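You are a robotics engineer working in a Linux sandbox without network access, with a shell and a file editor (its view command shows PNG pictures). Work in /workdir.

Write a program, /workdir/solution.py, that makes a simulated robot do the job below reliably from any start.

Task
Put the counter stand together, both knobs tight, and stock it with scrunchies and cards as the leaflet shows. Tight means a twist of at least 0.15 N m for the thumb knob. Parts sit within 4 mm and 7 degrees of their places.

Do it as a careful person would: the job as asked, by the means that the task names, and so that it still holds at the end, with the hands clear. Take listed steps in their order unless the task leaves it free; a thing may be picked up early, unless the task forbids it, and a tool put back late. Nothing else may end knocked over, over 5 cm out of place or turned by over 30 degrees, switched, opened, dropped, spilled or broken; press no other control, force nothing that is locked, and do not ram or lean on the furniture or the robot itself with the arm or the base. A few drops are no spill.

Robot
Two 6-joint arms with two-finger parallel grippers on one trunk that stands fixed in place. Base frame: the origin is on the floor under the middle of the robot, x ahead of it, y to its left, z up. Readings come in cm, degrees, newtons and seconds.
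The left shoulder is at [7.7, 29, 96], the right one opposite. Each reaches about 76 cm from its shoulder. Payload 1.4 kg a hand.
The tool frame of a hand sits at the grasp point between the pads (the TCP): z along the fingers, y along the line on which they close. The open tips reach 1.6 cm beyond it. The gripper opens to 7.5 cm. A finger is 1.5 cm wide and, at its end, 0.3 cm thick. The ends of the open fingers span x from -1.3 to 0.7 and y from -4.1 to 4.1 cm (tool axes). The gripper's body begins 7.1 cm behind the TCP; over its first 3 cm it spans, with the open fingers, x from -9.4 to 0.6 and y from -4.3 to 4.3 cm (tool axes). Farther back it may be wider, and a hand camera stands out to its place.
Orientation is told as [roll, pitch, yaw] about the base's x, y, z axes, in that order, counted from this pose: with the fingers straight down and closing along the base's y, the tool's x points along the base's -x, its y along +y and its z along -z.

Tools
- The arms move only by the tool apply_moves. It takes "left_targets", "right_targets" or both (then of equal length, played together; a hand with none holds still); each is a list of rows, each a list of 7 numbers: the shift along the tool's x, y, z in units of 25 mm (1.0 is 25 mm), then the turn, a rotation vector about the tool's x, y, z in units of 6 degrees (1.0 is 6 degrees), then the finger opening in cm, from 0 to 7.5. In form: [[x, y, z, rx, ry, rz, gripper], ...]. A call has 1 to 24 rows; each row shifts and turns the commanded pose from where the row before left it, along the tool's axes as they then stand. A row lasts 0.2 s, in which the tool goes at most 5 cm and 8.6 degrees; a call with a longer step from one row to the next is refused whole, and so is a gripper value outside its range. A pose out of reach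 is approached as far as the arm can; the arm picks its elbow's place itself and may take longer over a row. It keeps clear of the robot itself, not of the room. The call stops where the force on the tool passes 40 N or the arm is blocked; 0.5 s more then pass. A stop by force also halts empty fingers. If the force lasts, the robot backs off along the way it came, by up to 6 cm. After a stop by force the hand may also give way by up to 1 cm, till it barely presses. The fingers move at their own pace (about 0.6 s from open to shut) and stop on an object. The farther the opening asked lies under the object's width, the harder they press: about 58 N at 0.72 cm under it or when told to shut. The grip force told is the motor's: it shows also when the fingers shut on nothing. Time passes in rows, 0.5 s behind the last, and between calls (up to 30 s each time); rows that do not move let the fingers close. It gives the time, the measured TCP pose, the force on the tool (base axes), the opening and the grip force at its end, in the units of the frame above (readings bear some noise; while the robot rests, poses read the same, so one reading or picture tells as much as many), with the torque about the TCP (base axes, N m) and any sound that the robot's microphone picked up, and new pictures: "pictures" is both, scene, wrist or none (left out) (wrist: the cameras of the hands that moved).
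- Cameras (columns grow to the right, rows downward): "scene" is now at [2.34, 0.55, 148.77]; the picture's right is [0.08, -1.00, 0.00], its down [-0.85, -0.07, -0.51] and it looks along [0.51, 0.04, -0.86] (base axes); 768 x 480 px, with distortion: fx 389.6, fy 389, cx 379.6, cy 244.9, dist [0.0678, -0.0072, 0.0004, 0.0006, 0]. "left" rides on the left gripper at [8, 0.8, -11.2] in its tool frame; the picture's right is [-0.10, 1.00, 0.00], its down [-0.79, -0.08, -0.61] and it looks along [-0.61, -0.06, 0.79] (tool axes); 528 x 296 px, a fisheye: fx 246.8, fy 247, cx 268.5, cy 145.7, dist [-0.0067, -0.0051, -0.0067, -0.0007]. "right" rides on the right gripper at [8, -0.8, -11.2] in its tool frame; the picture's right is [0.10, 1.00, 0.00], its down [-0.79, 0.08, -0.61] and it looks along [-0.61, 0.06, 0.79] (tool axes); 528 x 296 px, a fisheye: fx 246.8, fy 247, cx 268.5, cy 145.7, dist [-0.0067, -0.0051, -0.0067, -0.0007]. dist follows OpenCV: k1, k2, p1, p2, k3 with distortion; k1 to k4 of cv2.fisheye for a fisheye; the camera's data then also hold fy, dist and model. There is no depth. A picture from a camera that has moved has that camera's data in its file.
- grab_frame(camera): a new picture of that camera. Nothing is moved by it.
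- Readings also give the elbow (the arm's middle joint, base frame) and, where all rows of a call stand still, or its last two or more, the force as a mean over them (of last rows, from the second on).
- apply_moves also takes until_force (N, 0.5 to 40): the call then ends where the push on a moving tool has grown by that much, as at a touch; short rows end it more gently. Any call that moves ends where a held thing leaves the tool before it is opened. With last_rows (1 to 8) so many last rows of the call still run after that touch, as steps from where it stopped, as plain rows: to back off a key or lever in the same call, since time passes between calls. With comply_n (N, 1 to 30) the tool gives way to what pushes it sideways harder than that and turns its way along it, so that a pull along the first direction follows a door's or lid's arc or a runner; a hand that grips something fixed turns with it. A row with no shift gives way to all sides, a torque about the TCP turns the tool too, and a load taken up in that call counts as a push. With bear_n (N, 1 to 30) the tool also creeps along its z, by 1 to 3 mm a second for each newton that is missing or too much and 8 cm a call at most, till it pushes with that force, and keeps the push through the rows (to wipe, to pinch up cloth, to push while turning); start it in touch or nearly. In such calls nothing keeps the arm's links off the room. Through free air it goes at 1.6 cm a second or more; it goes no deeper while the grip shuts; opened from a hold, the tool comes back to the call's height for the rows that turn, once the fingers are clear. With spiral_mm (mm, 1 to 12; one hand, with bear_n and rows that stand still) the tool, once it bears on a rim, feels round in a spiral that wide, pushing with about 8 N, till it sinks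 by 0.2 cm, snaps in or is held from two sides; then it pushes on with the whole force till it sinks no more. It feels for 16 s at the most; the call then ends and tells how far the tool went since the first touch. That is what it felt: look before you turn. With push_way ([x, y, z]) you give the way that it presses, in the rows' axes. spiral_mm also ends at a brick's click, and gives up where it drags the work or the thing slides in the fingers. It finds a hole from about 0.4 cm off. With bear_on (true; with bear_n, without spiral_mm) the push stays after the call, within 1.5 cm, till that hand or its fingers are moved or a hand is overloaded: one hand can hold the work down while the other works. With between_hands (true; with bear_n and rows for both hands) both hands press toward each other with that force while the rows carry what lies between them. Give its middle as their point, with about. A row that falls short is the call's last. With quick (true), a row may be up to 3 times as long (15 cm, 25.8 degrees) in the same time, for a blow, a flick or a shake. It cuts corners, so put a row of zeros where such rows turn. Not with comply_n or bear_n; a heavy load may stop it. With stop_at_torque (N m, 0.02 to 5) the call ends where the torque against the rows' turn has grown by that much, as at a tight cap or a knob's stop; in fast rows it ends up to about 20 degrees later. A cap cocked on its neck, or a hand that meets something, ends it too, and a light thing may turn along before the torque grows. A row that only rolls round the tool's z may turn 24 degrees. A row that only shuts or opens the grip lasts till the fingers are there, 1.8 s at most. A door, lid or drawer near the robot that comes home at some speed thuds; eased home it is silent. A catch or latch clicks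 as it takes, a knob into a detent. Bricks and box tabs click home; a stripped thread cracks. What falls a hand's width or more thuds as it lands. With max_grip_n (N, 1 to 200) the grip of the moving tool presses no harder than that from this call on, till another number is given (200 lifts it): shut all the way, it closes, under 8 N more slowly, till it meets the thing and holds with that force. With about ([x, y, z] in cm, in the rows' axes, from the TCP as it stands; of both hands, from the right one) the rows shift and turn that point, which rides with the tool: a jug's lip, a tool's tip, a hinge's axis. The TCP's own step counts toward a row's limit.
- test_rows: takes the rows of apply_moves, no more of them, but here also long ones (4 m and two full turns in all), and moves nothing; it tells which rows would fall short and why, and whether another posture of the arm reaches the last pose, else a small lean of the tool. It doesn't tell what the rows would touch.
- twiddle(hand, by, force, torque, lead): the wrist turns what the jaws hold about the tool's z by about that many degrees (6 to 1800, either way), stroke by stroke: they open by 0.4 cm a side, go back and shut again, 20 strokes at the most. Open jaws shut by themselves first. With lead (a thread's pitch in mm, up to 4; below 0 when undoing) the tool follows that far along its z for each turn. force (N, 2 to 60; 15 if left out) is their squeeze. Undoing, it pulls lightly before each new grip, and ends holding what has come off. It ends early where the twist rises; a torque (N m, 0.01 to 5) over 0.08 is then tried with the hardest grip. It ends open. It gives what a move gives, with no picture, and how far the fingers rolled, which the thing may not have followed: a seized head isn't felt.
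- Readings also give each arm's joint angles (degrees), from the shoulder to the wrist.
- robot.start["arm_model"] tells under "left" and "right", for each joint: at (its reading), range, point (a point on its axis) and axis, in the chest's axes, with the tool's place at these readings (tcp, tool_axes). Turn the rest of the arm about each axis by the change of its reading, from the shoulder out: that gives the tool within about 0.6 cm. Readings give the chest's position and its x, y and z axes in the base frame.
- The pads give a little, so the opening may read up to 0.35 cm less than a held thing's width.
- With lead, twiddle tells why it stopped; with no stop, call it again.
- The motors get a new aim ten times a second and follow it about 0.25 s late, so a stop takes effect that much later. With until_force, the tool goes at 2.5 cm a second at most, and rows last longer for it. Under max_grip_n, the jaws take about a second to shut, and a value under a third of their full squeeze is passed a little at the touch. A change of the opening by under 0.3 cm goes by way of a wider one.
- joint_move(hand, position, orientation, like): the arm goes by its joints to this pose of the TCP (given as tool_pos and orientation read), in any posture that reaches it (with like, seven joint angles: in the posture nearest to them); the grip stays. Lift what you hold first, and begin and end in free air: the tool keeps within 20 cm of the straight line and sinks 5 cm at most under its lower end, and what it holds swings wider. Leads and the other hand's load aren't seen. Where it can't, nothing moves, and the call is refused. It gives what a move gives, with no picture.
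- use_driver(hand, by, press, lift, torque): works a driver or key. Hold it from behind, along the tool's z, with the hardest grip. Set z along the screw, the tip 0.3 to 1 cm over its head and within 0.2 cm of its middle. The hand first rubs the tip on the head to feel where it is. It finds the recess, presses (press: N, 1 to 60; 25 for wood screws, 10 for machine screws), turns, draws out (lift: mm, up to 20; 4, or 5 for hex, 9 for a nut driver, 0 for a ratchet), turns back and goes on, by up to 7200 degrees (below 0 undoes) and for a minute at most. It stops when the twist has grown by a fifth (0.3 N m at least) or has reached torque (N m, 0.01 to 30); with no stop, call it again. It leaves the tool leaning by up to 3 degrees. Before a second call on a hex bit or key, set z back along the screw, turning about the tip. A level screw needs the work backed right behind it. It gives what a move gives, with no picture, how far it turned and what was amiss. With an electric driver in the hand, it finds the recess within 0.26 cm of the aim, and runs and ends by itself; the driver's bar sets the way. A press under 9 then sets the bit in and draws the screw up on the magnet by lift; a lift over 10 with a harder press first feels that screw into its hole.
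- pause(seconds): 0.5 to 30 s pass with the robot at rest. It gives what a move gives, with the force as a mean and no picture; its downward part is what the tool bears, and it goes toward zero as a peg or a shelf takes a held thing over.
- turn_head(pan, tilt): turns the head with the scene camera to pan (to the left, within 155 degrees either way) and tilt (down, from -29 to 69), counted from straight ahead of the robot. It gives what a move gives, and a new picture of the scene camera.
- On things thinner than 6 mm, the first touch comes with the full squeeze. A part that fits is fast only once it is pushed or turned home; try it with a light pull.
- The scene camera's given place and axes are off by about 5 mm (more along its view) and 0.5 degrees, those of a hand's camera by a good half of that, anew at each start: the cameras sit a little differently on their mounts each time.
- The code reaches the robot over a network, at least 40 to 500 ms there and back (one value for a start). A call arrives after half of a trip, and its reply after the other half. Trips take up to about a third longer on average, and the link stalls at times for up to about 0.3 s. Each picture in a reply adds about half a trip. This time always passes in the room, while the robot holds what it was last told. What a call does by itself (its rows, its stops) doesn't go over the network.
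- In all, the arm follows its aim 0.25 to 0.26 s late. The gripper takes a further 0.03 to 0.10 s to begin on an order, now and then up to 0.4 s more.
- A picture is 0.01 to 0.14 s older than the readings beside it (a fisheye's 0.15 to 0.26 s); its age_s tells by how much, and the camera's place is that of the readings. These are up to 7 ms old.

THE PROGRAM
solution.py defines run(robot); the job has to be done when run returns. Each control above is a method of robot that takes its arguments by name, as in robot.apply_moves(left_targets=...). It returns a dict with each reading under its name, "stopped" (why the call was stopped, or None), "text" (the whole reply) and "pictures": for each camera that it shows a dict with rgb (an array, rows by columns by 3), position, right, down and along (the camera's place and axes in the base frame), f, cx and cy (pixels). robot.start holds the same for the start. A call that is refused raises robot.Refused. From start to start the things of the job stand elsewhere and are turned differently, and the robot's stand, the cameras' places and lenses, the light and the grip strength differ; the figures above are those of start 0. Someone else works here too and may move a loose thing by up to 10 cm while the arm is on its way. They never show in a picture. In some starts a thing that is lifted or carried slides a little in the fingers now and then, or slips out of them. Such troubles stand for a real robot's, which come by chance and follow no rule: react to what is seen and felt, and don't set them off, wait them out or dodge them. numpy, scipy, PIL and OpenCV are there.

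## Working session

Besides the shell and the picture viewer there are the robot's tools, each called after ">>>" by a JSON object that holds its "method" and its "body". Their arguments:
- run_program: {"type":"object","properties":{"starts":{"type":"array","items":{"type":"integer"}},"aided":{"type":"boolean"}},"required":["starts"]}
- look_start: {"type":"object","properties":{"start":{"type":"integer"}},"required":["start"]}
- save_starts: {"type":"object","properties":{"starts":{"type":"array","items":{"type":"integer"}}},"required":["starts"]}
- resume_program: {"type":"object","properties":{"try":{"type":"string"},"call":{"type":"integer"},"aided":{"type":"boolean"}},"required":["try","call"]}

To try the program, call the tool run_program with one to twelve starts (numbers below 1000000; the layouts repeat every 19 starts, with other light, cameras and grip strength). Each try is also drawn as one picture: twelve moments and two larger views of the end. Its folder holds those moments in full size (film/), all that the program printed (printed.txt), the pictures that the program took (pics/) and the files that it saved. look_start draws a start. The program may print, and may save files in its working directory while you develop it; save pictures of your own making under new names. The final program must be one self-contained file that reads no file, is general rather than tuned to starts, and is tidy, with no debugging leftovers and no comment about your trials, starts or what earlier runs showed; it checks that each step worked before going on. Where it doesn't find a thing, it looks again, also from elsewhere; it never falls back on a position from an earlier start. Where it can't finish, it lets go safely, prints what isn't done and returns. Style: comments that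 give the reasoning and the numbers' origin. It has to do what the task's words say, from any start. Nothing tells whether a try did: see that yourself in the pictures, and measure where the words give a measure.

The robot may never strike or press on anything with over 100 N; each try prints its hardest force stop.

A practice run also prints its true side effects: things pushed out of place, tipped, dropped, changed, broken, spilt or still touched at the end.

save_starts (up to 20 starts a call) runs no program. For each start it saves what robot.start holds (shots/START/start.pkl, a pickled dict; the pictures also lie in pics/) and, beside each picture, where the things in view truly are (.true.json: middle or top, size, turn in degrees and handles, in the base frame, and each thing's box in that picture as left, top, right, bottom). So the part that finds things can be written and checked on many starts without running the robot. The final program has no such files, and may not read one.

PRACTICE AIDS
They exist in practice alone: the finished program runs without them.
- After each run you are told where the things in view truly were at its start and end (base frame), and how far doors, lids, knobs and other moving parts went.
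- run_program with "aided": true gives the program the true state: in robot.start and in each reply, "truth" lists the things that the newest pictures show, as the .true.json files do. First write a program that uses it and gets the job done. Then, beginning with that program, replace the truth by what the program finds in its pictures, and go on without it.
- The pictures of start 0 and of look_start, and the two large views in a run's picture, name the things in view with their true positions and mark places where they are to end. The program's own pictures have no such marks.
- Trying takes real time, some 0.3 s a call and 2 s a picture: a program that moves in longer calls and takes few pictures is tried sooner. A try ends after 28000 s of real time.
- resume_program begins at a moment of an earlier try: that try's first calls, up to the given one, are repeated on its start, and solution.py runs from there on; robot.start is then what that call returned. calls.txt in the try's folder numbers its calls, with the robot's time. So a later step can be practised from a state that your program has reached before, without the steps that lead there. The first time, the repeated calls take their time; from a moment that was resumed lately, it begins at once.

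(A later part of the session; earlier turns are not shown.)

```bash
cd /workdir/dev; cat p60_rig.py p70_hands.py
```

```text
# ---------------------------------------------------------------- looking round

class Rig:
    """The robot, the things, and what is known of them."""

    def __init__(self, robot):
        self.robot, self.belief, self.arms = robot, Filter(), []
        self.left, self.right = self.arms = [Arm(self, side) for side in ("left", "right")]
        self.head = Node(self.belief, None, np.eye(4), spread(0, 0))
        kit = [("plinth", "wood"), ("rack", "wood"), ("header", "pink")] + [("card", colour) for colour in HOOKS]
        kit += [("rail", "white")] + [("upright", "white")] * 2
        kit += [("scrunchie", colour) for stack in STACKS.values() for colour in stack]
        kit += [("knob", "pink")] * 2 + [("post", "wood")] * 2
        self.things = [Thing(self.belief, *entry) for entry in kit]
        self.plinth, self.rack = self.things[:2]
        self.table, self.room = None, DECK

    def call(self, name, **arguments):
        reply = getattr(self.robot, name)(**arguments)
        for arm in self.arms:
            arm.note(reply)
        return reply

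    def move(self, rows, **options):
        """Plays rows for one arm or both. Returns the last reply."""
        for first in range(0, max(map(len, rows.values())), 24):
            reply = self.call("apply_moves", **{arm.side + "_targets": rows[arm][first:first + 24] for arm in rows},
                              **options)
            if reply["stopped"] or "out of reach" in reply["text"]:
                for arm in rows:
                    arm.lose_aim()
                break
        for arm in rows:
            if arm.load and arm.width < 0.5 * arm.hold.width - 0.2:
                raise self.lose(arm.load, "slipped out")
        return reply

    def picture(self, camera):
        return View(self.call("grab_frame", camera=camera)["pictures"][camera])

    def all(self, kind, state=None):
        return [thing for thing in self.things if thing.kind == kind and state in (None, thing.state)]

    def lose(self, thing, why):
        """Marks a thing as lost. Returns the trouble to raise."""
        thing.state = "lost"
        thing.attach(None, thing.at, spread(0, 0))
        for arm in self.arms:
            arm.load = None if arm.load is thing else arm.load
        return Trouble(f"the {thing} {why}")

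    def other(self, arm):
        return self.right if arm is self.left else self.left

    def solids(self, but=()):
        """Everything in the room except the arms."""
        return sum((thing.shape.bulk(thing.at) for thing in self.things if thing.state != "lost" and thing not in but),
                   self.room)

    def obstacles(self, arm, but=()):
        return self.solids([arm.load, *but]) + self.other(arm).body()

    def cover(self, thing):
        return self.solids([thing]) + self.left.body() + self.right.body()

    def view(self, arm=None):
        """A new picture from a hand's camera, or from the head's."""
        view = self.picture(arm.side if arm else "scene")
        if arm:  # the camera's told place is a newer reading of the tool
            arm.read(view.at @ inv(arm.bracket), arm.linkage.read, 0.01)
        view.camera = arm.camera if arm else self.head
        view.at = view.camera.at
        return view

    def observe(self, view, thing):
        """Fits a thing where it should be or, failing that, where a push or a slip would put it."""
        cover = self.cover(thing)
        fit = self.belief.observe(view, thing, thing.shape, cover, thing.rough)
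        if fit.due > 5 and not fit.good:
            fit = self.belief.observe(view, thing, thing.shape, cover, thing.rough, thing.jolt(0.7, 6))
        return fit

    def register(self, view, but=()):
        """Pins the camera down on the large things in the picture."""
        for thing in self.things:
            if thing.kind in ("plinth", "rack", "rail", "upright") and thing.state in ("loose", "home") and thing not in but:
                self.observe(view, thing)

    def turn_head(self, pan, tilt):
        view = View(self.call("turn_head", pan=pan, tilt=tilt)["pictures"]["scene"])
        self.head.attach(None, view.at, spread((0.5, 0.5, 0.7), 0.5))
        view.camera = self.head
        return view

    def park(self, arm):
        """Out to the side, where the arm hides nothing on the table."""
        target = shift(27, 46 * arm.sign, 102) @ tool_axes(-20 * arm.sign, 24)
        if norm(arm.at[:3, 3] - target[:3, 3]) > 3:
            arm.travel(target)

    def locate(self, view, thing):
        """Searches a whole picture for a lost thing."""
        cover = self.cover(thing)
        if thing.kind in ("card", "header") and self.rack.state != "lost":
            for slot in CARD_SLOTS if thing.kind == "card" else [HEADER_SLOT]:
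                top = [(0, y, 2 * thing.middle[2] - down) for y in (-1.6, -1, 1, 1.6) for down in (0.5, 1.5, 2.5)]
                if sample(view.colour(thing.colour), view.project(put(self.rack.at @ slot, top))[None]).mean() > 0.3:
                    thing.attach(self.rack, slot, spread((0.1, 0.1, 0.03), (0.3, 2, 0.5)))
                    thing.state = "loose"
                    self.observe(view, thing)
                    return
        fit = Plan(view, cover, self.table).find(thing)
        if fit:
            thing.attach(None, fit.at, thing.sliding(fit.at, 1.0, 2))
            if self.observe(view, thing).good:
                thing.state = "loose"

    def survey(self, view):
        """Checks in a picture from the head that each loose thing is still there; seeks the others."""
        if self.table is None:
            self.table, wall = find_table(view)
            self.room = DECK + wall + find_leaflet(view, self.table)
        for thing in self.things:
            if thing.state == "loose":
                fit = self.observe(view, thing)
                if fit.due > 5 and not fit.good:
                    thing.state = "lost"
        for thing in self.things:
            if thing.state == "lost":
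                self.locate(view, thing)

    def calibrate(self, arm):
        """Looks at the fingers and the plinth from postures that differ in every joint."""
        for yaw, tilt, roll, aside, opening in ((0, 15, 0, 8, 7.5), (-20, 40, -45, 6, 4), (-80, 10, 0, 2, 7.5),
                                                (-50, 35, 40, 6, 7.5)):
            for nearer in range(0, 30, 4):
                target = (pose(self.plinth.centre + (-8 - nearer, aside * arm.sign, 0))
                          @ tool_axes(yaw * arm.sign, tilt, roll * arm.sign) @ shift(9, 0, -18))
                joints = arm.joints_for(target[None])
                if arm.leeway(joints)[0] > 5 and arm.clearance(joints, self.obstacles(arm), WIDE)[0] > 3:
                    arm.travel(target, opening)
                    view = self.view(arm)
                    self.belief.observe(view, arm.tool, arm.fingers(), Shape())
                    # At first the camera may be 40 px off; only all things together cannot be mistaken.
                    everything = sum((thing.shape.placed(inv(self.plinth.at) @ thing.at)
                                      for thing in self.things if thing.state == "loose"), Shape())
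                    self.belief.observe(view, self.plinth, everything, arm.body(), 0.15)
                    self.register(view)
                    break

    def watch(self, worker, points):
        """Has the other hand look at some points, from near by and across the worker's own view."""
        arm, middle = self.other(worker), np.mean(points, 0)
        sight = unit((-0.4, 0, 0.92))  # in tool axes: just past the fingertips
        tools = np.array([pose(middle) @ tool_axes(yaw, tilt) @ pose(-arm.camera.local[:3, 3] - away * sight)
                          for yaw in range(-120, 121, 15) for tilt in (0, 15, 30, 42, 54)
                          for away in (20, 24, 29, 35, 43)] + [arm.at])
        joints = arm.joints_for(tools)
        eyes = (tools @ arm.camera.local)[:, :3, 3]
        across = norm(np.cross(unit(eyes - middle), unit(worker.camera.at[:3, 3] - middle)))
        cost = norm(eyes - middle) / (across + 0.3)
        cost[-1] *= 0.75  # staying put is preferred
        obstacles = self.obstacles(arm)
        for i in np.argsort(cost):
            rays = unit(put(inv(tools[i] @ arm.camera.local), points))
            if arm.leeway(joints[i]) < 3 or rays[:, 2].min() < 0.75 or abs(rays[:, 1] + 0.25).max() > 0.22:
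                continue
            if (arm.clearance(joints[i:i + 1], obstacles, WIDE)[0] > 2.5
                    and arm.apart(joints[i:i + 1])[0] > 7
                    and obstacles.entry(eyes[i], np.array(points)).min() > 0.93):
                if i < len(tools) - 1:
                    arm.travel(tools[i], WIDE)
                return [arm]
        return []
# ---------------------------------------------------------------- taking and putting

class Grip:
    """A way to hold a thing: the tool's pose in the thing's axes, and how much it is disliked."""

    def __init__(self, at, width, opening, cost=0.0, force=200):
        self.at, self.width, self.opening, self.cost, self.force = at, width, opening, cost, force


def pads(point, yaw, tilt, depth, roll=0.0):
    """The tool with the pads' middle line through a point, the tips `depth` cm beyond it."""
    return pose(point) @ tool_axes(yaw, tilt, roll) @ shift(0.15 + 0.25 * min(depth, 1.5), 0, depth - 1.55)


GRIPS = {
    "post": [Grip(pads((0, 0, 7.3), 0, tilt, 1.3), 1.6, 4.0, abs(tilt - 10) / 60) for tilt in range(-30, 76, 15)]
    + [Grip(pads((0, 0, 7.3), 0, tilt, 0.5), 1.6, 3.6, 1.5) for tilt in (60, 70, 80, 90)],
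    "upright": [Grip(pads((0, 0, height), 0, tilt, 0.5), 1.55, 3.6, abs(tilt - 80) / 20 + abs(height - 10) / 3)
                for tilt in (52, 60, 67, 75, 82, 90, 100, 110) for height in (7, 8.5, 10, 11.5, 13)],
    "scrunchie": [Grip(pads((0, 0, 0.7), 0, tilt, 0.25), 5.3, WIDE, abs(tilt - 20) / 40, 15)
                  for tilt in (-15, 0, 10, 20, 28, 35, 40)],
    "knob": [Grip(pads((0, 0, 1.4), 0, tilt, 1.0 - tilt / 60), 2.5, 4.4, abs(tilt - 14) / 3, 30)
             for tilt in (0, 14, 25, 35, 45)],
    "rail": [Grip(pads((0, y, 1.3), yaw, tilt, 0.85), 2.4, 4.2, abs(y) / 4 + abs(tilt) / 40)
             for y in (-5.2, 0, 5.2) for yaw in (-90, 90) for tilt in (-15, 0, 15, 30)],
}
for choices in GRIPS.values():  # between close neighbours the fingers open less
    choices += [Grip(grip.at, grip.width, grip.width + 0.8, grip.cost + 4, grip.force) for grip in choices]
SPINS = {"post": 24, "upright": 4, "scrunchie": 24, "knob": 24}


class Hands(Rig):
    def spins(self, thing):
        """The turns about its own axis that leave a thing as it was."""
        count = SPINS.get(thing.kind, 1)
        return np.array([turn(EZ, 360 * i / count) for i in range(count)])

    def costs(self, arm, thing, at, grips, back=3 * EZ):
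        """How awkward each grip (rows) is at each spin (columns) of a thing's pose; inf if impossible."""
        tools = np.array([at @ self.spins(thing) @ grip.at for grip in grips])
        joints = arm.joints_for(np.array([tools, pose(back) @ tools]))
        leeway = arm.leeway(joints).min(0)
        gap, brushing = np.zeros(leeway.shape), np.zeros(leeway.shape, bool)
        small = [other for other in self.things if other.state == "loose" and other.kind in ("upright", "scrunchie", "knob")]
        obstacles, firm = (self.solids([thing, *but]).near(at[None, :3, 3], 45) for but in ((), small))
        for opening in {grip.opening for grip in grips}:
            able = (leeway > 2) & np.array([[grip.opening == opening] for grip in grips])
            if able.any():
                gap[able] = arm.clearance(joints[0][able], obstacles, opening)
                able &= (gap > -0.4) & (gap < 0.1)
            if able.any():  # if need be, a finger may brush a small loose thing
                brushing[able] = arm.clearance(joints[0][able], firm, opening) > 0.1
        awkward = 6 / np.maximum(leeway, 1) + 0.25 / np.maximum(gap, 0.01) + 0.3 * abs(joints[0, ..., 4:]).sum(-1)
        return np.where((gap > 0.1) | brushing, awkward + [[grip.cost / 2] for grip in grips], np.inf)

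    def ways(self, thing, at, back=3 * EZ):
        """The least cost of holding a thing at a pose, for each arm (rows) and grip (columns)."""
        return np.array([self.costs(arm, thing, at, GRIPS[thing.kind], back).min(1) for arm in self.arms])

    def best_spin(self, arm, at, back=3 * EZ):
        """The cost and the spin at which an arm best brings its load, as it holds it, to a pose."""
        grip = Grip(inv(arm.load.local), arm.hold.width, min(arm.hold.width + 1.2, WIDE))
        costs = self.costs(arm, arm.load, at, [grip], back)[0]
        return costs.min(), self.spins(arm.load)[costs.argmin()]

    def look(self, arms, *things):
        """Pictures from some hands (None is the head). Tells whether the last thing was seen."""
        seen = False
        for arm in arms:
            view = self.view(arm)
            self.register(view, things)
            seen |= [self.observe(view, thing) for thing in things][-1].good
        return seen

    def close_in(self, arm, thing, at, opening, back=EZ):
        """Brings the open fingers round a thing, to the pose `at` in its axes."""
        arm.travel(pose(4 * back) @ thing.at @ at, opening)
        for _ in range(3):
            before = thing.centre
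            if not self.look([arm], thing) and thing.state == "loose":
                raise self.lose(thing, "is not where it was")
            if norm((pose(2 * back) @ thing.at @ at - arm.at)[:3, 3]) < 0.4 and norm(thing.centre - before) < 0.3:
                break
            arm.line(pose(3 * back) @ thing.at @ at)
            arm.home_in(pose(2 * back) @ thing.at @ at, back, within=0.15)
        arm.line(thing.at @ at, 0.6)

    def pick(self, thing, onward):
        """Picks a thing up, in the way that is best together with the costs of its onward way."""
        costs = self.ways(thing, thing.at, 4 * EZ) + onward
        arm, grip = np.unravel_index(costs.argmin(), costs.shape)
        arm, grip = self.arms[arm], GRIPS[thing.kind][grip]
        spin = self.spins(thing)[self.costs(arm, thing, thing.at, [grip], 4 * EZ).argmin()]
        self.close_in(arm, thing, spin @ grip.at, grip.opening)
        # The pads centre and square the thing; what is off in their own plane stays off.
        off = twist_to(thing.at @ spin @ grip.at, arm.at) * (1, 0, 1, 0, 1, 0)
        arm.grip(0, max_grip_n=grip.force)
        if abs(arm.width - grip.width) > 0.4 + 3 * thing.rough:
            arm.grip(grip.opening)
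            arm.line(shift(z=4) @ arm.at)
            raise self.lose(thing, "was missed by the fingers")
        thing.local, thing.state, arm.load, arm.hold = inv(moved(grip.at, off)), "held", thing, grip
        thing.attach(arm.tool, thing.local, thing.jolt(0.1, 1.5) + spread(0.03, 0.5))
        arm.line(shift(z=3) @ arm.at)
        return arm

    def release(self, arm, base=None, back=3 * EZ):
        """Lets go of the load, on a part of the stand or on the table, and draws the hand back."""
        thing, arm.load = arm.load, None
        thing.state = "home" if base else "loose"
        thing.attach(base, inv(base.at) @ thing.at if base else thing.at, spread(0.15, 1.5))
        arm.grip(min(arm.width + 1.2, WIDE))
        arm.line(pose(back) @ arm.at)

    def spots(self, thing, keep_out=Shape()):
        """Poses on the table where a thing has room all round, those nearest to the arms first."""
        grid = np.array(list(itertools.product(range(24, 70, 2), range(-70, 71, 2), [TABLE + 0.5])))
        reach = np.sort([norm((grid - arm.linkage.base[:3, 3])[:, :2]) for arm in self.arms], 0)
        obstacles, found = self.solids([thing]) + keep_out, []
        lying = shift(*-put(thing.rests[0], thing.middle)[:2]) @ thing.rests[0]
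        for yaw in [0] if thing.round else range(-180, 180, 30):
            points = (grid[:, None] + put(turn(EZ, yaw) @ lying, thing.skin) * (1, 1, 0)).reshape(-1, 3)
            room = np.minimum(obstacles.gap(points), 1.5 - self.table.gap(points)).reshape(len(grid), -1).min(1)
            rank = np.where((room > 2.5) & (reach[0] < 62), reach.mean(0) - 5 * np.minimum(room, 5), np.inf)
            for _ in range(50 if thing.round else 8):
                best = rank.argmin()
                if rank[best] < np.inf:
                    found.append((rank[best], shift(*grid[best, :2], TABLE) @ turn(EZ, yaw) @ lying))
                    rank[norm(grid - grid[best]) < (6 if thing.round else 11)] = np.inf
        return [at for _, at in sorted(found, key=lambda pair: pair[0])]

    def prospects(self, thing, spots, onward):
        """For each spot, the cost of taking a thing on from there, if need be by way of other spots."""
        there = np.reshape([self.ways(thing, at, 4 * EZ) for at in spots], (-1, *onward.shape))
        for _ in range(3):
            costs = (there + onward).min((1, 2))
            onward = np.minimum(onward, (there + costs[:, None, None] + 10).min(0, initial=np.inf))
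        return costs

    def put_down(self, arm, spots):
        """Sets the load down at the first of some spots that the arm reaches."""
        thing = arm.load
        for at in spots:
            cost, spin = self.best_spin(arm, shift(z=0.3) @ at)
            if cost < np.inf:
                arm.travel(shift(z=3) @ at @ spin @ inv(thing.local))
                thing.loosen(thing.jolt(0.2, 3))
                self.look([arm], thing)
                arm.line(at @ spin @ inv(thing.local), 0.5)
                self.release(arm)
                at = shift(*(thing.centre - put(at, thing.middle))[:2]) @ at
                thing.attach(None, at, thing.sliding(at, 0.3, 2))
                return
        raise Trouble(f"no room to put the {thing} down")

    def set_aside(self, thing, spots, prospects):
        """Moves a thing to that one of some spots which is best together with its prospects."""
        here = self.ways(thing, thing.at, 4 * EZ)
        there = [self.ways(thing, at, 4 * EZ) for at in spots]
        costs = np.array([(here + ways).min() for ways in there]) + prospects
        if not np.isfinite(costs).any():
            raise Trouble(f"no way to move the {thing}")
        self.put_down(self.pick(thing, there[costs.argmin()]), [spots[i] for i in costs.argsort()])

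    def rake(self, ring):
        """Draws a scrunchie that is too far to grip nearer, with the shut fingertips in its hole."""
        arm = min(self.arms, key=lambda arm: norm(ring.centre - arm.linkage.base[:3, 3]))
        out, obstacles = unit((ring.centre - arm.linkage.base[:3, 3]) * (1, 1, 0)), self.solids([ring])
        strokes = [put(turn(EZ, aside), -8 * out) for aside in (0, 20, -20, 40, -40)]
        stroke = max(strokes, key=lambda way: min(obstacles.gap(ring.centre + np.outer((0.5, 1), way)).min(), 5))
        for short, tilt, roll in itertools.product((0.2, 0.6, 1, 1.5, 2), (40, 46, 52, 58), (90, -90)):
            tool = pose(ring.centre - short * out - 0.4 * EZ) @ tool_axes(heading(out), tilt, roll) @ shift(0.15, 0, -1.55)
            joints = arm.joints_for(np.array([tool, shift(z=4) @ tool, pose(stroke) @ tool]))
            if arm.leeway(joints).min() > 1 and arm.clearance(joints, obstacles, 0).min() > -0.1:
                self.close_in(arm, ring, inv(ring.at) @ tool, 0.3)
                arm.line(pose(stroke) @ arm.at, 0.5)
                arm.line(shift(z=4) @ arm.at)
                ring.attach(None, pose(0.9 * stroke) @ ring.at, ring.jolt(1.5, 1))
                if not self.look([arm], ring):
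                    raise self.lose(ring, "did not come along")
                return
        raise Trouble(f"the {ring} is out of reach")

    def fetch(self, things, goal, back):
        """Brings one of some things to `back` short of a goal. Returns the arm and the spin there."""
        for arm in self.arms:
            if arm.load and (arm.load not in things or self.best_spin(arm, goal, back)[0] == np.inf):
                self.put_down(arm, self.spots(arm.load))
        for _ in range(6):
            for arm in self.arms:
                if arm.load:
                    spin = self.best_spin(arm, goal, back)[1]
                    arm.travel(pose(back) @ goal @ spin @ inv(arm.load.local))
                    return arm, spin
            onward = self.ways(things[0], goal, back)
            costs = [(self.ways(thing, thing.at, 4 * EZ) + onward).min() for thing in things]
            if min(costs) < np.inf:
                self.pick(things[np.argmin(costs)], onward)
                continue
            cost, thing = min(((self.ways(thing, thing.at, 4 * EZ).min(), thing) for thing in things), key=lambda pair: pair[0])
            if cost == np.inf and thing.kind == "scrunchie":
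                self.rake(thing)
            else:
                spots = self.spots(thing)
                self.set_aside(thing, spots, self.prospects(thing, spots, onward))
        raise Trouble(f"no way to bring the {things[0]} to its place")
```

```bash
cd /workdir/dev; cat p80_job.py; cat e10.py
```

```text
# ---------------------------------------------------------------- the job

KNOB_REACH = 44.0  # cm from an arm's base, fingers straight down at the height of the knobs
WORK_SPOT = (39, 2)


def whorl(step, count):
    """Offsets about `step` apart that fill a disc from its middle out, as a sunflower's seeds do."""
    return [step * np.sqrt(i) * np.array([np.cos(2.4 * i), np.sin(2.4 * i)]) for i in range(count)]


class Place:
    """Where a part belongs: a pose on another part."""

    def __init__(self, name, kind, colour, base, local):
        self.name, self.kind, self.colour, self.base, self.local = name, kind, colour, base, local
        self.thing = None

    @property
    def at(self):
        return self.base.at @ self.local

    def takes(self, thing):
        return (thing.kind, thing.colour) == (self.kind, self.colour)

    @property
    def filled(self):
        return self.thing is not None and self.thing.state == "home"


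class Job(Hands):
    def __init__(self, robot):
        super().__init__(robot)
        self.rail, = self.all("rail")
        sides, floor = {1: "left", -1: "right"}, PLINTH_TOP - SOCKET_DEPTH

        def pair(kind, colours, base, socket, height):
            return [Place(f"{sides[side]} {colour} {kind}", kind, colour, base, shift(socket[0], side * socket[1], height))
                    for side, colour in zip(sides, colours)]

        # in the order of the leaflet
        self.places = pair("post", ["wood"] * 2, self.plinth, ROUND_SOCKET, floor)
        self.places += pair("upright", ["white"] * 2, self.plinth, SQUARE_SOCKET, floor)
        for layer, colours in enumerate(zip(STACKS[1], STACKS[-1])):
            self.places += pair("scrunchie", colours, self.plinth, ROUND_SOCKET, PLINTH_TOP + 1.4 * layer)
        self.places.append(Place("rail", "rail", "white", self.plinth, shift(SQUARE_SOCKET[0], 0, floor + UPRIGHT_LENGTH)))
        self.places += pair("knob", ["pink"] * 2, self.rail, (0, SQUARE_SOCKET[1]), RAIL_TOP)
        self.places.append(Place("header", "header", "pink", self.rail, shift(z=SLOT_FLOOR)))
        self.places += [Place(f"{colour} card", "card", colour, self.rail, shift(-4, HOOKS[colour], HOOK_HEIGHT - CARD_HOLE))
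                        for colour in ("orange", "green", "red", "blue")]

    def begin(self):
        for arm in self.arms:
            self.park(arm)
        self.survey(self.turn_head(0, 55))
        for arm in self.arms:
            self.calibrate(arm)
            self.park(arm)
        self.survey(self.view())

    def bring(self, place, back):
        """Fetches a part for a place. Returns the arm, the part, and its seat in the base's axes."""
        things = [thing for thing in self.things if place.takes(thing) and thing.state in ("loose", "held")]
        if not things:
            raise Trouble(f"no part found for the {place.name}")
        arm, spin = self.fetch(things, place.at, back)
        place.thing = arm.load
        return arm, arm.load, place.local @ spin

    def plug(self, place):
        """Puts a post or an upright into its socket, which has only tenths of a millimetre to spare.

        The peg comes down leaning, so that its low edge dips into the socket from some
        millimetres off. It slides till that edge meets the wall, and is stood up from there.
        """
        arm, peg, seat = self.bring(place, (SOCKET_DEPTH + 1.5) * EZ)
        mouth, radius = seat @ shift(z=SOCKET_DEPTH), 0.8 if peg.round else 1.13
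        lean = 16 if peg.round else 14

        def leaning(way, lean, inset, up, sway=0.0):
            return (self.plinth.at @ mouth @ turn(EZ, way) @ shift(radius - inset, 0, up) @ turn(EY, lean)
                    @ turn(EX, sway) @ shift(-radius) @ turn(EZ, -way) @ inv(peg.local))

        def ease(way):
            joints = arm.joints_for(np.array([leaning(way, lean, inset, up) for inset in (0, 0.5) for up in (-0.5, 2)]))
            leeway = arm.leeway(joints).min()
            return leeway if leeway < 0 else min(leeway / 10, arm.clearance(joints, self.solids([peg]), 2).min())

        def depth():
            return -(inv(self.plinth.at @ mouth) @ peg.at)[2, 3]

        way = max(range(45, 405, 30 if peg.round else 90), key=ease)
        along, across, _ = (self.plinth.at @ mouth @ turn(EZ, way))[:3, :3].T
        arm.line(leaning(way, lean, 0.5, 1.2))
        eyes = [arm] + self.watch(arm, put(self.plinth.at @ mouth, [(0, 0, 0.3), (0, 0, 2)]))
        for _ in range(4):
            peg.loosen(peg.jolt(0.2, 3))
            self.look(eyes, self.plinth, peg)
            arm.line(leaning(way, lean, 0.5, 0.8))
            self.look(eyes, self.plinth, peg)
            foot = peg.local[:3, 3]
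            arm.home_in(leaning(way, lean, 0.5, 0.3), about=foot, within=0.12)
            arm.line(leaning(way, lean, 0.5, -0.5), 0.2)
            arm.press([leaning(way, lean, 0.5 * (1 - i / 7), -0.25) for i in range(8)],
                      [min(i / 2, 2) * along + shake * across - 3.5 * EZ
                       for i, shake in enumerate((0, 0, 1, -1, 1, -1, 0.5, 0))], foot)
            arm.press([leaning(way, lean - (lean + 2) * i / 11, 0, -0.3, 1.5 * np.sin(i * np.pi / 2)) for i in range(12)],
                      1.5 * along - 4.5 * EZ, foot)
            dbg('stood', depth())
            for force in (5, 6, 7):
                arm.press([leaning(60 * i, 2 * (i < 11), 0, -depth() - 0.5) for i in range(12)], -force * EZ, foot)
                dbg('wiggled', depth())
                if depth() > SOCKET_DEPTH - 0.2:
                    break
            arm.press([arm.at] * 3, 0 * EZ)
            self.plinth.loosen(self.plinth.jolt(0.2, 0.5))
            peg.loosen(peg.jolt(0.2, 2))
            self.look(eyes, self.plinth, peg)
            dbg('seen', depth(), rel(peg, self.plinth.at @ seat))
            if depth() > SOCKET_DEPTH - 0.5:
                hook('plugged', self, arm, peg, eyes, seat)
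                self.release(arm, self.plinth, -3 * arm.at[:3, 2] + EZ)
                peg.attach(self.plinth, seat, spread(0.03, 0.5))  # let go, it stands straight on its flat foot
                return
            arm.line(shift(z=depth() + 1.2) @ arm.at, 0.6)
        raise Trouble(f"the {place.name} does not go in")

    def handles(self, arm, peg, track, tilt, swing):
        """Tool poses that hold a peg while the plinth follows a track. A post may turn in the fingers."""
        pegs = track @ peg.local
        if not peg.round:
            return pegs @ pads((0, 0, 9), swing, tilt, 0.8)
        points = (pegs @ shift(z=5))[:, :3, 3]
        return np.array([pads(point, heading(point - arm.linkage.base[:3, 3]) + swing, tilt, 0.8) for point in points])

    def knob_reach(self, at):
        """How far the harder knob is from its arm's base, with the plinth at a pose."""
        return max(norm((put(at, (SQUARE_SOCKET[0], arm.sign * SQUARE_SOCKET[1], 0)) - arm.linkage.base[:3, 3])[:2])
                   for arm in self.arms)

    def find_track(self):
        """Poses that lead the plinth to the work spot, past the rack and over few loose things."""
        loose = [thing for thing in self.things[2:] if thing.state == "loose" and not thing.parent]
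        firm = self.solids(loose + [thing for thing in self.things if self.plinth in (thing, thing.parent)])
        skins = [put(thing.at, thing.skin) * (1, 1, 0) + (0, 0, TABLE + 1) for thing in loose]
        start = np.r_[self.plinth.at[:2, 3], heading(self.plinth.at[:, 0])]
        rim = self.plinth.skin[self.plinth.skin[:, 2] < 1] + EZ
        least = min(firm.gap(put(self.plinth.at, rim)).min() - 0.2, 2)
        legs = {}

        def leg(a, b):
            if (a, b) not in legs:
                count = int(max(norm(np.subtract(a, b)[:2]) / 0.8, abs(a[2] - b[2]) / 2.5)) + 1
                track = np.array([shift(x, y, TABLE) @ turn(EZ, yaw) for x, y, yaw in np.linspace(a, b, count + 1)[1:]])
                swept = sum((self.plinth.shape.bulk(at) for at in track[::-3]), Shape())
                clear = firm.gap(np.concatenate([put(at, rim) for at in track[::-2]])).min() > least
                legs[a, b] = track, swept, {thing for thing, skin in zip(loose, skins) if clear and swept.gap(skin).min() < 2}, clear
            return legs[a, b]

        options = []
        reversed_ = abs(start[2]) > 45
        for goal in itertools.product((36, 38, 40), range(-4, 9, 2)):
            if self.knob_reach(shift(*goal)) > KNOB_REACH - 1.5:
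                continue
            pivots = itertools.product((43, 46), range(-9, 16, 3)) if reversed_ else [goal, (start[0], goal[1]), (goal[0], start[1])]
            for pivot, yaw in itertools.product(pivots, (-360, 0, 360)):
                if abs(yaw - start[2]) < 200:
                    stops = [tuple(start), (*pivot, start[2]), (*pivot, yaw), (*goal, yaw)]
                    tracks, swept, hit, clear = zip(*map(leg, stops, stops[1:]))
                    if all(clear):
                        track, hit = np.concatenate(tracks), set().union(*hit)
                        cost = norm(np.subtract(goal, WORK_SPOT)) + 4 * len(hit) + 0.1 * len(track)
                        options.append((cost, track, sum(swept, Shape()), [thing for thing in loose if thing in hit]))
        if not options:
            raise Trouble("no room to draw the plinth near")
        return min(options, key=lambda option: option[0])[1:]

    def holds(self, arm, pegs, track):
        """The best ways for an arm to hold one of some pegs: (poses that it lasts, ease, joints, how)."""
        stand = [thing for thing in self.things if self.plinth in (thing, thing.parent)]
        room, options = self.solids(stand), []
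        for peg in pegs:
            rest = sum((thing.shape.bulk(inv(self.plinth.at) @ thing.at) for thing in stand if thing is not peg), Shape())
            styles = (range(-10, 61, 10), range(-60, 61, 20)) if peg.round else (range(40, 71, 10), range(0, 360, 90))
            for tilt, swing in itertools.product(*styles):
                tools = self.handles(arm, peg, track, tilt, swing)
                joints = arm.joints_for(np.array([tools, tools @ shift(z=-4)]))
                fine = (arm.leeway(joints).min(0) > 2).cumprod().astype(bool)
                if fine.any():
                    points, radii = arm.balls(joints[0, fine], 3.6)
                    gaps = rest.gap(np.concatenate([put(inv(at), some) for at, some in zip(track, points)]))
                    gaps = (gaps.reshape(-1, len(radii)) - radii).min(1)
                    fine[fine] = np.minimum(gaps, arm.clearance(joints[0, fine], room, 3.6)) > 1
                ease = -abs(tilt - 25) - (abs(swing) if peg.round else 100)
                options.append((fine.cumprod().sum(), ease, joints[0], (arm, peg, tilt, swing)))
        return sorted(options, key=lambda option: option[:2])[-20:]

    def haul(self, track):
        """Slides the plinth along a track, a hand on a peg at either end, as far as one hold allows."""
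        ends = [[place.thing for place in self.places[side:4:2]] for side in (0, 1)]
        options = []
        for order in (ends, ends[::-1]):
            for a, b in itertools.product(*(self.holds(arm, pegs, track) for arm, pegs in zip(self.arms, order))):
                count = min(a[0], b[0])
                count = count and (self.left.apart(a[2][:count], b[2][:count]) > 5).cumprod().sum()
                options.append((count, a[1] + b[1], (a[3], b[3])))
        count, _, grips = max(options, key=lambda option: option[0] + option[1] / 20 + 10 * (option[0] == len(track)))
        dbg('haul', count, len(track), [(h[1].kind, h[2:]) for h in grips])
        if count < min(len(track), 3):
            raise Trouble("the hands cannot take the plinth by its pegs")
        for arm, peg, *style in grips:
            tool = self.handles(arm, peg, self.plinth.at[None], *style)[0]
            self.close_in(arm, peg, inv(peg.at) @ tool, 3.6, -tool[:3, 2])
        for arm in self.arms:
            arm.grip(0, max_grip_n=8)  # lightly, so that the pegs can turn between the pads
        self.move({arm: arm.steps(arm.leading(arm.reach(self.handles(arm, peg, track[:count], *style))))
                   for arm, peg, *style in grips})
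        lag = sum(norm((self.handles(arm, peg, track[:count], *style) - arm.at)[:, :3, 3]) for arm, peg, *style in grips)
        at = track[lag.argmin()]
        dbg('hauled', lag.argmin(), lag.min(), at[:2, 3], heading(at[:, 0]))
        self.plinth.attach(None, at, self.plinth.sliding(at, 0.7, 2))
        for arm in self.arms:
            arm.press([arm.at] * 2, 0 * EZ)
            arm.grip(3.6)
        for arm in self.arms:
            arm.line(arm.at @ shift(z=-4))
        if not self.look(self.arms, self.plinth):
            raise self.lose(self.plinth, "did not follow the hands")
        dbg('seen', self.plinth.at[:2, 3], heading(self.plinth.at[:, 0]), tr('plinth'), tr('post'))

    def make_way(self, thing, swept, end):
        """Moves a thing off the plinth's track, to a spot that is handy once the plinth is at its end."""
        spots, place = self.spots(thing, swept), next(place for place in self.places if place.takes(thing))
        now, self.plinth.local = self.plinth.local, end
        prospects = self.prospects(thing, spots, self.ways(thing, place.at))
        self.plinth.local = now
        self.set_aside(thing, spots, np.minimum(prospects, 50))

    def draw_near(self):
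        """The knobs are turned from straight above, which the arms can do only close to the robot."""
        for _ in range(15):
            if self.knob_reach(self.plinth.at) < KNOB_REACH and abs(heading(self.plinth.at[:, 0])) < 6:
                return
            track, swept, in_the_way = self.find_track()
            if in_the_way:
                self.make_way(in_the_way[0], swept, track[-1])
            else:
                self.haul(track)
        raise Trouble("the plinth does not come near")

    def thread(self, place):
        """Lowers a scrunchie over its post, down onto the stack."""
        post = min(self.all("post"), key=lambda post: norm(post.centre - place.at[:3, 3]))
        above = post.local[2, 3] + POST_LENGTH - place.local[2, 3]
        arm, ring, seat = self.bring(place, (above + 2) * EZ)
        ring.loosen(ring.jolt(0.2, 3))
        self.look([arm], post, ring)
        arm.home_in(shift(z=above + 0.6) @ self.plinth.at @ seat @ inv(ring.local), within=0.15)
        self.look([arm], post, ring)
        dbg('ring', rel(ring, self.plinth.at @ seat), arm.width)
        arm.line(shift(z=0.2) @ self.plinth.at @ seat @ inv(ring.local), 0.5)
        dbg('down', rel(ring, self.plinth.at @ seat), arm.width)
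        self.release(arm, self.plinth, 4 * EZ)
        ring.attach(self.plinth, seat, ring.sliding(seat, 0.2, 1, 0.1, 2))
        self.plinth.loosen(self.plinth.jolt(0.1, 0.3))
        if not self.look([arm], ring):
            raise self.lose(ring, "is not on its post")
        dbg('left', rel(ring, self.plinth.at @ seat))

    def lay(self, place):
        """Lays the rail over both studs, which have half a millimetre to spare in its holes.

        Rubbing about would find nothing, for the loose uprights sway along. So it pecks.
        """
        arm, rail, seat = self.bring(place, (STUD + 1.5) * EZ)
        holes = [(0, side * SQUARE_SOCKET[1], 0) for side in (1, -1)]
        uprights = [each for each in self.places if each.kind == "upright"]

        def over(up, aside=(0, 0)):
            return self.plinth.at @ seat @ shift(*aside, up) @ inv(rail.local)

        def height(sway):
            """Looks how far the rail's higher end is above its seat."""
            for each in uprights:
                each.thing.attach(self.plinth, each.local, spread(0.02, sway))
            self.plinth.loosen(self.plinth.sliding(self.plinth.at, 0.05, 0.2, 0.05, 0.2))
            rail.loosen(rail.jolt(0.05, 2))
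            self.look(eyes, rail)
            dbg('rail', rel(rail, self.plinth.at @ seat), tr('rail'))
            return put(inv(self.plinth.at @ seat) @ rail.at, holes)[:, 2].max()

        far = max(uprights, key=lambda each: norm(each.at[:3, 3] - arm.linkage.base[:3, 3]))
        eyes = [arm] + self.watch(arm, put(far.at, [(0, 0, UPRIGHT_LENGTH - 1), (0, 0, STUD_TIP + 2)]))
        for aside in whorl(0.05, 12):
            arm.line(over(STUD + 0.8), 0.3)
            height(0.1)
            if arm.peck(over(STUD, aside), put(rail.local, holes), 0.9) and height(2) < STUD - 0.3:
                arm.line(over(-0.3), 0.2)
                for force in (2, 3, 4):
                    arm.press([over(-0.1, 0.2 * way) for way in ring(1, count=8)[:, :2]], -force * EZ, rail.local[:3, 3])
                    arm.press([over(0)] * 3, 0 * EZ)
                    if height(2) < 0.5:
                        self.release(arm, self.plinth)
                        rail.attach(self.plinth, seat, spread(0.15, 1))
                        if height(1) > 0.3:
                            raise self.lose(rail, "is not down on the uprights")
                        return
        raise Trouble("the rail does not go over the studs")

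    def recover(self):
        """Clears the view and finds every part again, looking from elsewhere for those that are lost."""
        for arm in self.arms:
            if not arm.load and arm.opening == 0:
                arm.grip(min(arm.width + 1.2, WIDE))
            self.park(arm)
        self.survey(self.view())
        for arm, x, y in itertools.product(self.arms, (40, 52), (12, 35)):
            if all(thing.state != "lost" for thing in self.things):
                return
            if not arm.load:
                arm.travel(shift(x - 10, y * arm.sign, 104) @ tool_axes((y - 35) * arm.sign, x - 10), WIDE)
                self.survey(self.view(arm))

    def work(self):
        steps = {"post": self.plug, "upright": self.plug, "scrunchie": self.thread, "rail": self.lay}
        setbacks = {place: 0 for place in self.places}
        upset = False
        while True:
            place = next((place for place in self.places if not place.filled), None)
            if place is None or place.kind not in steps or setbacks[place] > 3:
                return
            try:
                if upset:
                    upset = False
                    self.recover()
                    continue
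                checkpoint(self, place.name)
                if place.kind in ("scrunchie", "rail"):
                    self.draw_near()
                steps[place.kind](place)
            except (Trouble, self.robot.Refused) as trouble:
                dbg('TROUBLE', trouble)
                setbacks[place] += 1
                upset = True


def run(robot):
    job = Job(robot)
    job.begin()
    job.work()
    checkpoint(job, 'end')
def experiment(self):
    arm,knob,seat,hi,lo,eyes=self.exp; o=self.other(arm); proud=0.8
    def at(up,yaw,x=0,y=0): return self.rail.at@shift(x,y)@seat@shift(z=up)@turn(EZ,yaw)@inv(knob.local)
    for x,y in [(.4,0),(0,.3),(-.3,0),(0,-.2),(.2,0),(0,.12),(-.12,0),(0,0)]:
        arm.line(at(proud+.6,hi))
        knob.loosen(knob.jolt(0.1,3)); self.rail.loosen(spread(.1,.3)); self.look(eyes,knob); dbg('knob',rel(knob,self.rail.at@seat@turn(EZ,hi)),tr('knob')[:1])
        arm.peck(at(proud,hi,x,y),knob.local[:3,3],0.5,(0,))
        arm.press([at(proud-.2,a,x,y) for a in np.arange(hi,lo-1,-7)],-3*EZ,knob.local[:3,3],led=True); z=rel(knob,self.rail.at@seat)[2]
        arm.line(at(proud+.6,lo,x,y),.2); self.view(arm)
        dbg('RESULT',x,y,z,rel(knob,self.rail.at@seat)[2],tr('upright'),tr('rail'))
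        arm.line(at(proud-.1,lo,x,y),.2)
        arm.follow(arm.reach(np.array([at(proud-.1+.4*(a>hi-10),a,x,y) for a in np.arange(lo,hi+8,7)])))
```

```bash
cd /workdir/dev; cat ed.py sim.py s1.py fr.py lab.py
```

```text
import glob
def sub(old,new,count=1):
    hits=[f for f in sorted(glob.glob('/workdir/dev/p[0-9][0-9]_*.py')) if old in open(f).read()]
    assert len(hits)==1 and (count==0 or open(hits[0]).read().count(old)==count),(hits,old[:80])
    s=open(hits[0]).read(); open(hits[0],'w').write(s.replace(old,new))
def func(name,new,cls=None):
    """replaces a def or class (by name) with new text"""
    import ast
    hits=[]
    for f in sorted(glob.glob('/workdir/dev/p[0-9][0-9]_*.py')):
        t=ast.parse(open(f).read())
        for top in t.body:
            for n in [top]+(top.body if isinstance(top,ast.ClassDef) else []):
                if getattr(n,'name',None)==name and (cls is None or getattr(top,'name',None)==cls): hits.append((f,min([n.lineno]+[d.lineno for d in n.decorator_list]),n.end_lineno))
    assert len(hits)==1,(name,hits)
    f,a,b=hits[0]; L=open(f).read().split('\n')
    L[a-1:b+(new=='')]=new.strip('\n').split('\n') if new else []; open(f,'w').write('\n'.join(L))
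"""planning-only simulation: perfect arms, things are where believed"""
exec(open('/workdir/dev/lab.py').read())
import os,traceback
V=os.environ.get('V')
def dbg(*a):
    if V: print('   ',*a)
tr=hook=lambda *a:0; rel=lambda *a:0; checkpoint=lambda *a:0
class Good: good=True; due=50; match=1
class Sim(Job):
    calls=0
    def call(s,name,**k):
        s.calls+=1
        for a in s.arms:
            if a.side+'_targets' in k:
                a.linkage.read=a.goal.copy(); a.reading=a.linkage.frames(a.goal)[-1]
                a.width=a.opening if a.opening>0 else (a.hold.width if a.load else getattr(a,'want',0))
        return {'stopped':None,'text':''}
    def close_in(s,arm,thing,at,opening,*a):
        g=min(GRIPS[thing.kind],key=lambda g:abs(g.opening-opening)); arm.want=g.width; s.picks.append(thing.kind[:2]+arm.side[0].upper()); return Job.close_in(s,arm,thing,at,opening,*a)
    def view(s,arm=None): return None
    def observe(s,*a,**k): return Good
    def survey(s,*a,**k): pass
def world(st):
    W=pickle.load(open('/workdir/dev/layouts.pkl','rb'))[st]; f=Fake(); f.start=pickle.load(open(f'/workdir/shots/{st}/start.pkl','rb')); r=Sim(f); r.picks=[]
    r.table,r.room=Shape(solids=W['table']),Shape(solids=W['room'])
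    for t,at in zip(r.things,W['things']):
        p=r.rack if t.kind in('card','header') else None
        t.attach(p,inv(p.at)@at if p else at,spread(.1,1)); t.state='loose'
    for a in r.arms: r.park(a)
    return r
def save_layouts(runs):
    fn='/workdir/dev/layouts.pkl'; W=pickle.load(open(fn,'rb')) if os.path.exists(fn) else {}
    for run in runs:
        r,v=surveyed(run); lost=[str(t) for t in r.things if t.state=='lost']
        if lost: print(run,lost)
        else: W[int(run.split('start')[1])%19]=dict(table=r.table.solids,room=r.room.solids,things=[t.at for t in r.things])
    pickle.dump(W,open(fn,'wb'))
def each(f):
    from multiprocessing import Pool
    sts=[int(a) for a in sys.argv[1:]] or sorted(pickle.load(open('/workdir/dev/layouts.pkl','rb')))
    with Pool(2) as p:
        for st,o in zip(sts,p.imap(f,sts)): print(st,o)
from sim import *
def f(st):
    r=world(st); t=time.time(); out=[]
    try:
        for p in r.places[:4]: r.plug(p)
        r.picks=[]; r.draw_near(); r.picks.append('|')
        for p in r.places[4:10]: r.thread(p)
        r.picks.append('|')
        r.lay(r.places[10])
        r.robot=None; pickle.dump(r,open(f'/tmp/w{st}.pkl','wb'))
    except Trouble as e: out.append(f'{e}')
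    return round(time.time()-t),' '.join(r.picks),r.plinth.at[:2,3].round().tolist(),out
if __name__=='__main__': each(f)
#!/usr/bin/env python3
"""fr.py [-s scale] [-c cols] [-n name] [-w cropw] run:n,n-m ... ; prints the fits of things matching -p"""
from show import *
import argparse
P=argparse.ArgumentParser(); P.add_argument('-s',type=float,default=1); P.add_argument('-c',type=int,default=3); P.add_argument('-n'); P.add_argument('-p'); P.add_argument('-w',type=int,default=160); P.add_argument('x',nargs='+'); A=P.parse_args()
ims=[]
for x in A.x:
    run,sel=x.split(':'); run=run.replace('.','_start'); S=set()
    for s in sel.split(','):
        s=[int(v) for v in s.split('-')]; S|=set(range(s[0],s[-1]+1))
    for im in frames(run,S,A.s,A.n,A.w): cv2.putText(im,run.split('start')[1],(3,30),0,.45,(0,255,255),1); ims.append(im)
    if A.p: print(run,' '.join(f"{b['n']}{b['cam'][0]}:{b['name'].split()[-1][:2]} m{b['match']:.2f} d{b['due']:.0f} s{b['surprise']:.0f}|" for b in pickle.load(open(f'/workdir/runs/{run}/log.pkl','rb'))[1] if b['n'] in S and any(p in b['name'] for p in A.p.split(',')) and b['due']>0))
sheet(ims,A.c,'/tmp/s.png'); print(len(ims))
import sys,pickle,glob,json,time
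sys.path.insert(0,'/workdir/dev')
from sheet import sheet
for f in sorted(glob.glob('/workdir/dev/p[0-9][0-9]_*.py')): exec(compile(open(f).read(),f,'exec'))
np.set_printoptions(precision=2,suppress=True,linewidth=200)
def draw(view,items,sc=1.0,label='',crop=None):
    im=cv2.resize(view.rgb[:,:,::-1].astype(np.uint8),None,fx=sc,fy=sc,interpolation=cv2.INTER_CUBIC)
    for shape,at,col in items:
        o=Outline(view,shape,at,Shape())
        for p in o.pixels:
            x,y=np.rint((p+.5)*sc-.5).astype(int); im[y:y+1+(sc>2),x:x+1+(sc>2)]=col
    if crop is not None:
        (x,y),w,h=crop; im=cv2.getRectSubPix(im,(int(w*sc),int(h*sc)),(float(x*sc),float(y*sc)))
    if view.fisheye: im=im[::-1,::-1]
    im=np.ascontiguousarray(im); cv2.putText(im,label,(3,14),0,.5,(0,255,255),1)
    return im
def true_pose(t):
    n=t['name'];c=np.array(t['centre'])
    if 'upright' in n: return pose(c)@turn(EZ,t['yaw']+180)@turn(EY,90)@shift(z=-8.6)
    return shift(c[0],c[1],t['foot_top_z'][0])@turn(EZ,t['yaw']+90)
def rect(v,T,xs,ys,ppc,label=''):
    """picture of the plane z=0 of frame T; x to the right, y up; grid ticks each cm"""
    X,Y=np.meshgrid(np.arange(xs[0],xs[1],1/ppc),np.arange(ys[1],ys[0],-1/ppc))
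    im=cv2.remap(v.rgb,v.project(put(T,np.dstack([X,Y,0*X]))).astype(np.float32),None,cv2.INTER_CUBIC).clip(0,255).astype(np.uint8)[:,:,::-1].copy()
    for x in range(int(np.ceil(xs[0])),int(xs[1])+1):
        for y in range(int(np.ceil(ys[0])),int(ys[1])+1):
            cv2.circle(im,(int(round((x-xs[0])*ppc)),int(round((ys[1]-y)*ppc))),2 if x%5==0 and y%5==0 else 1,(0,0,255) if x==0 or y==0 else (255,0,0),-1)
    cv2.putText(im,label,(3,14),0,.5,(0,255,255),1)
    return im
def load(run):
    return pickle.load(open(glob.glob(f'/workdir/runs/{run}')[0]+'/log.pkl','rb'))
def reading(o,h):
    return pose(o[h+'_tool_pos'],Rotation.from_euler('xyz',o[h+'_orientation'],degrees=True).as_matrix())@tool_axes(0)
def track(L,h):
    """yields n, commanded poses of the call, reading"""
    aim=None
    for n,name,k,o in L:
        if not isinstance(o,dict): continue
        if name=='joint_move' and k['hand']==h:
            aim=pose(k['position'],Rotation.from_euler('xyz',k['orientation'],degrees=True).as_matrix())@tool_axes(0); yield n,[aim],reading(o,h),o
        elif name=='apply_moves' and h+'_targets' in k and aim is not None:
            A=[]
            for r in k[h+'_targets']:
                aim=moved(aim,np.r_[np.array(r[:3])*2.5,np.array(r[3:6])*6*DEG]); A.append(aim)
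            yield n,A,reading(o,h),o
class Fake:
    Refused=Exception
def ck(run,n,robot=None):
    class U(pickle.Unpickler):
        def persistent_load(s,i): return robot if i=='robot' else globals()[i]
    return U(open(glob.glob(f'/workdir/runs/{run}')[0]+f'/ck{n}.pkl','rb')).load()
def pic(run,n,cam=None):
    d=glob.glob(f'/workdir/runs/{run}')[0]; L=load(run)[0]
    o=[e[3] for e in L if e[0]==n and isinstance(e[3],dict)][0]; cam=cam or list(o['pictures'])[0]
    nums=sorted({int(f.split('/')[-1].split('_')[0]) for f in glob.glob(d+'/pics/*.png')})
    ent=[e[0] for e in L if isinstance(e[3],dict) and e[3].get('pictures')]
    fn=dict(zip(ent[::-1],nums[::-1]))[n]
    return {**o['pictures'][cam],'rgb':cv2.imread(f'{d}/pics/{fn:03d}_{cam}.png')[:,:,::-1]}
def explain(view,shape,at,cover,sc=4,w=140,h=70,label=''):
    o=Outline(view,shape,at,cover); e=o.edges(2.5); off,tr=e[:2]
    im=cv2.resize(view.rgb[:,:,::-1].astype(np.uint8),None,fx=sc,fy=sc,interpolation=cv2.INTER_CUBIC)
    for i,(p,n,a,t) in enumerate(zip(o.pixels,o.normals,off,tr)):
        P=lambda p: tuple(np.rint((p+.5)*sc-.5).astype(int))
        if t>.15: cv2.line(im,P(p),P(p+a*n),(0,255,255),1)
        cv2.circle(im,P(p),1,(255,0,0) if t>.15 and abs(a)<1.3 else (0,200,0) if len(e)>2 and e[2][i]>.5 else (0,0,255),-1)
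    c=(o.pixels.min(0)+o.pixels.max(0))/2
    im=cv2.getRectSubPix(im,(int(w*sc),int(h*sc)),(float(c[0]*sc),float(c[1]*sc)))
    im=np.ascontiguousarray(im[::-1,::-1] if view.fisheye else im); cv2.putText(im,label,(3,14),0,.5,(0,255,255),1)
    return im
def pics(run):
    d=glob.glob(f'/workdir/runs/{run}')[0]; L=load(run)[0]
    nums=sorted({int(f.split('/')[-1].split('_')[0]) for f in glob.glob(d+'/pics/*.png')})
    ent=[e[0] for e in L if isinstance(e[3],dict) and e[3].get('pictures')]
    fn=dict(zip(ent[::-1],nums[::-1]))
    for n,name,k,o in L:
        if isinstance(o,dict):
            if o.get('pictures'): o={**o,'pictures':{c:{**p,'rgb':cv2.imread(f'{d}/pics/{fn[n]:03d}_{c}.png')[:,:,::-1]} for c,p in o['pictures'].items()}}
            yield n,name,k,o
def surveyed(run):
    it=pics(run); f=Fake(); f.start=next(it)[3]; r=Job(f)
    for n,name,k,o in it:
        for a in r.arms: a.note(o)
        if name=='turn_head': break
    f.turn_head=lambda **k:o
    v=r.turn_head(0,0); r.survey(v); return r,v
```

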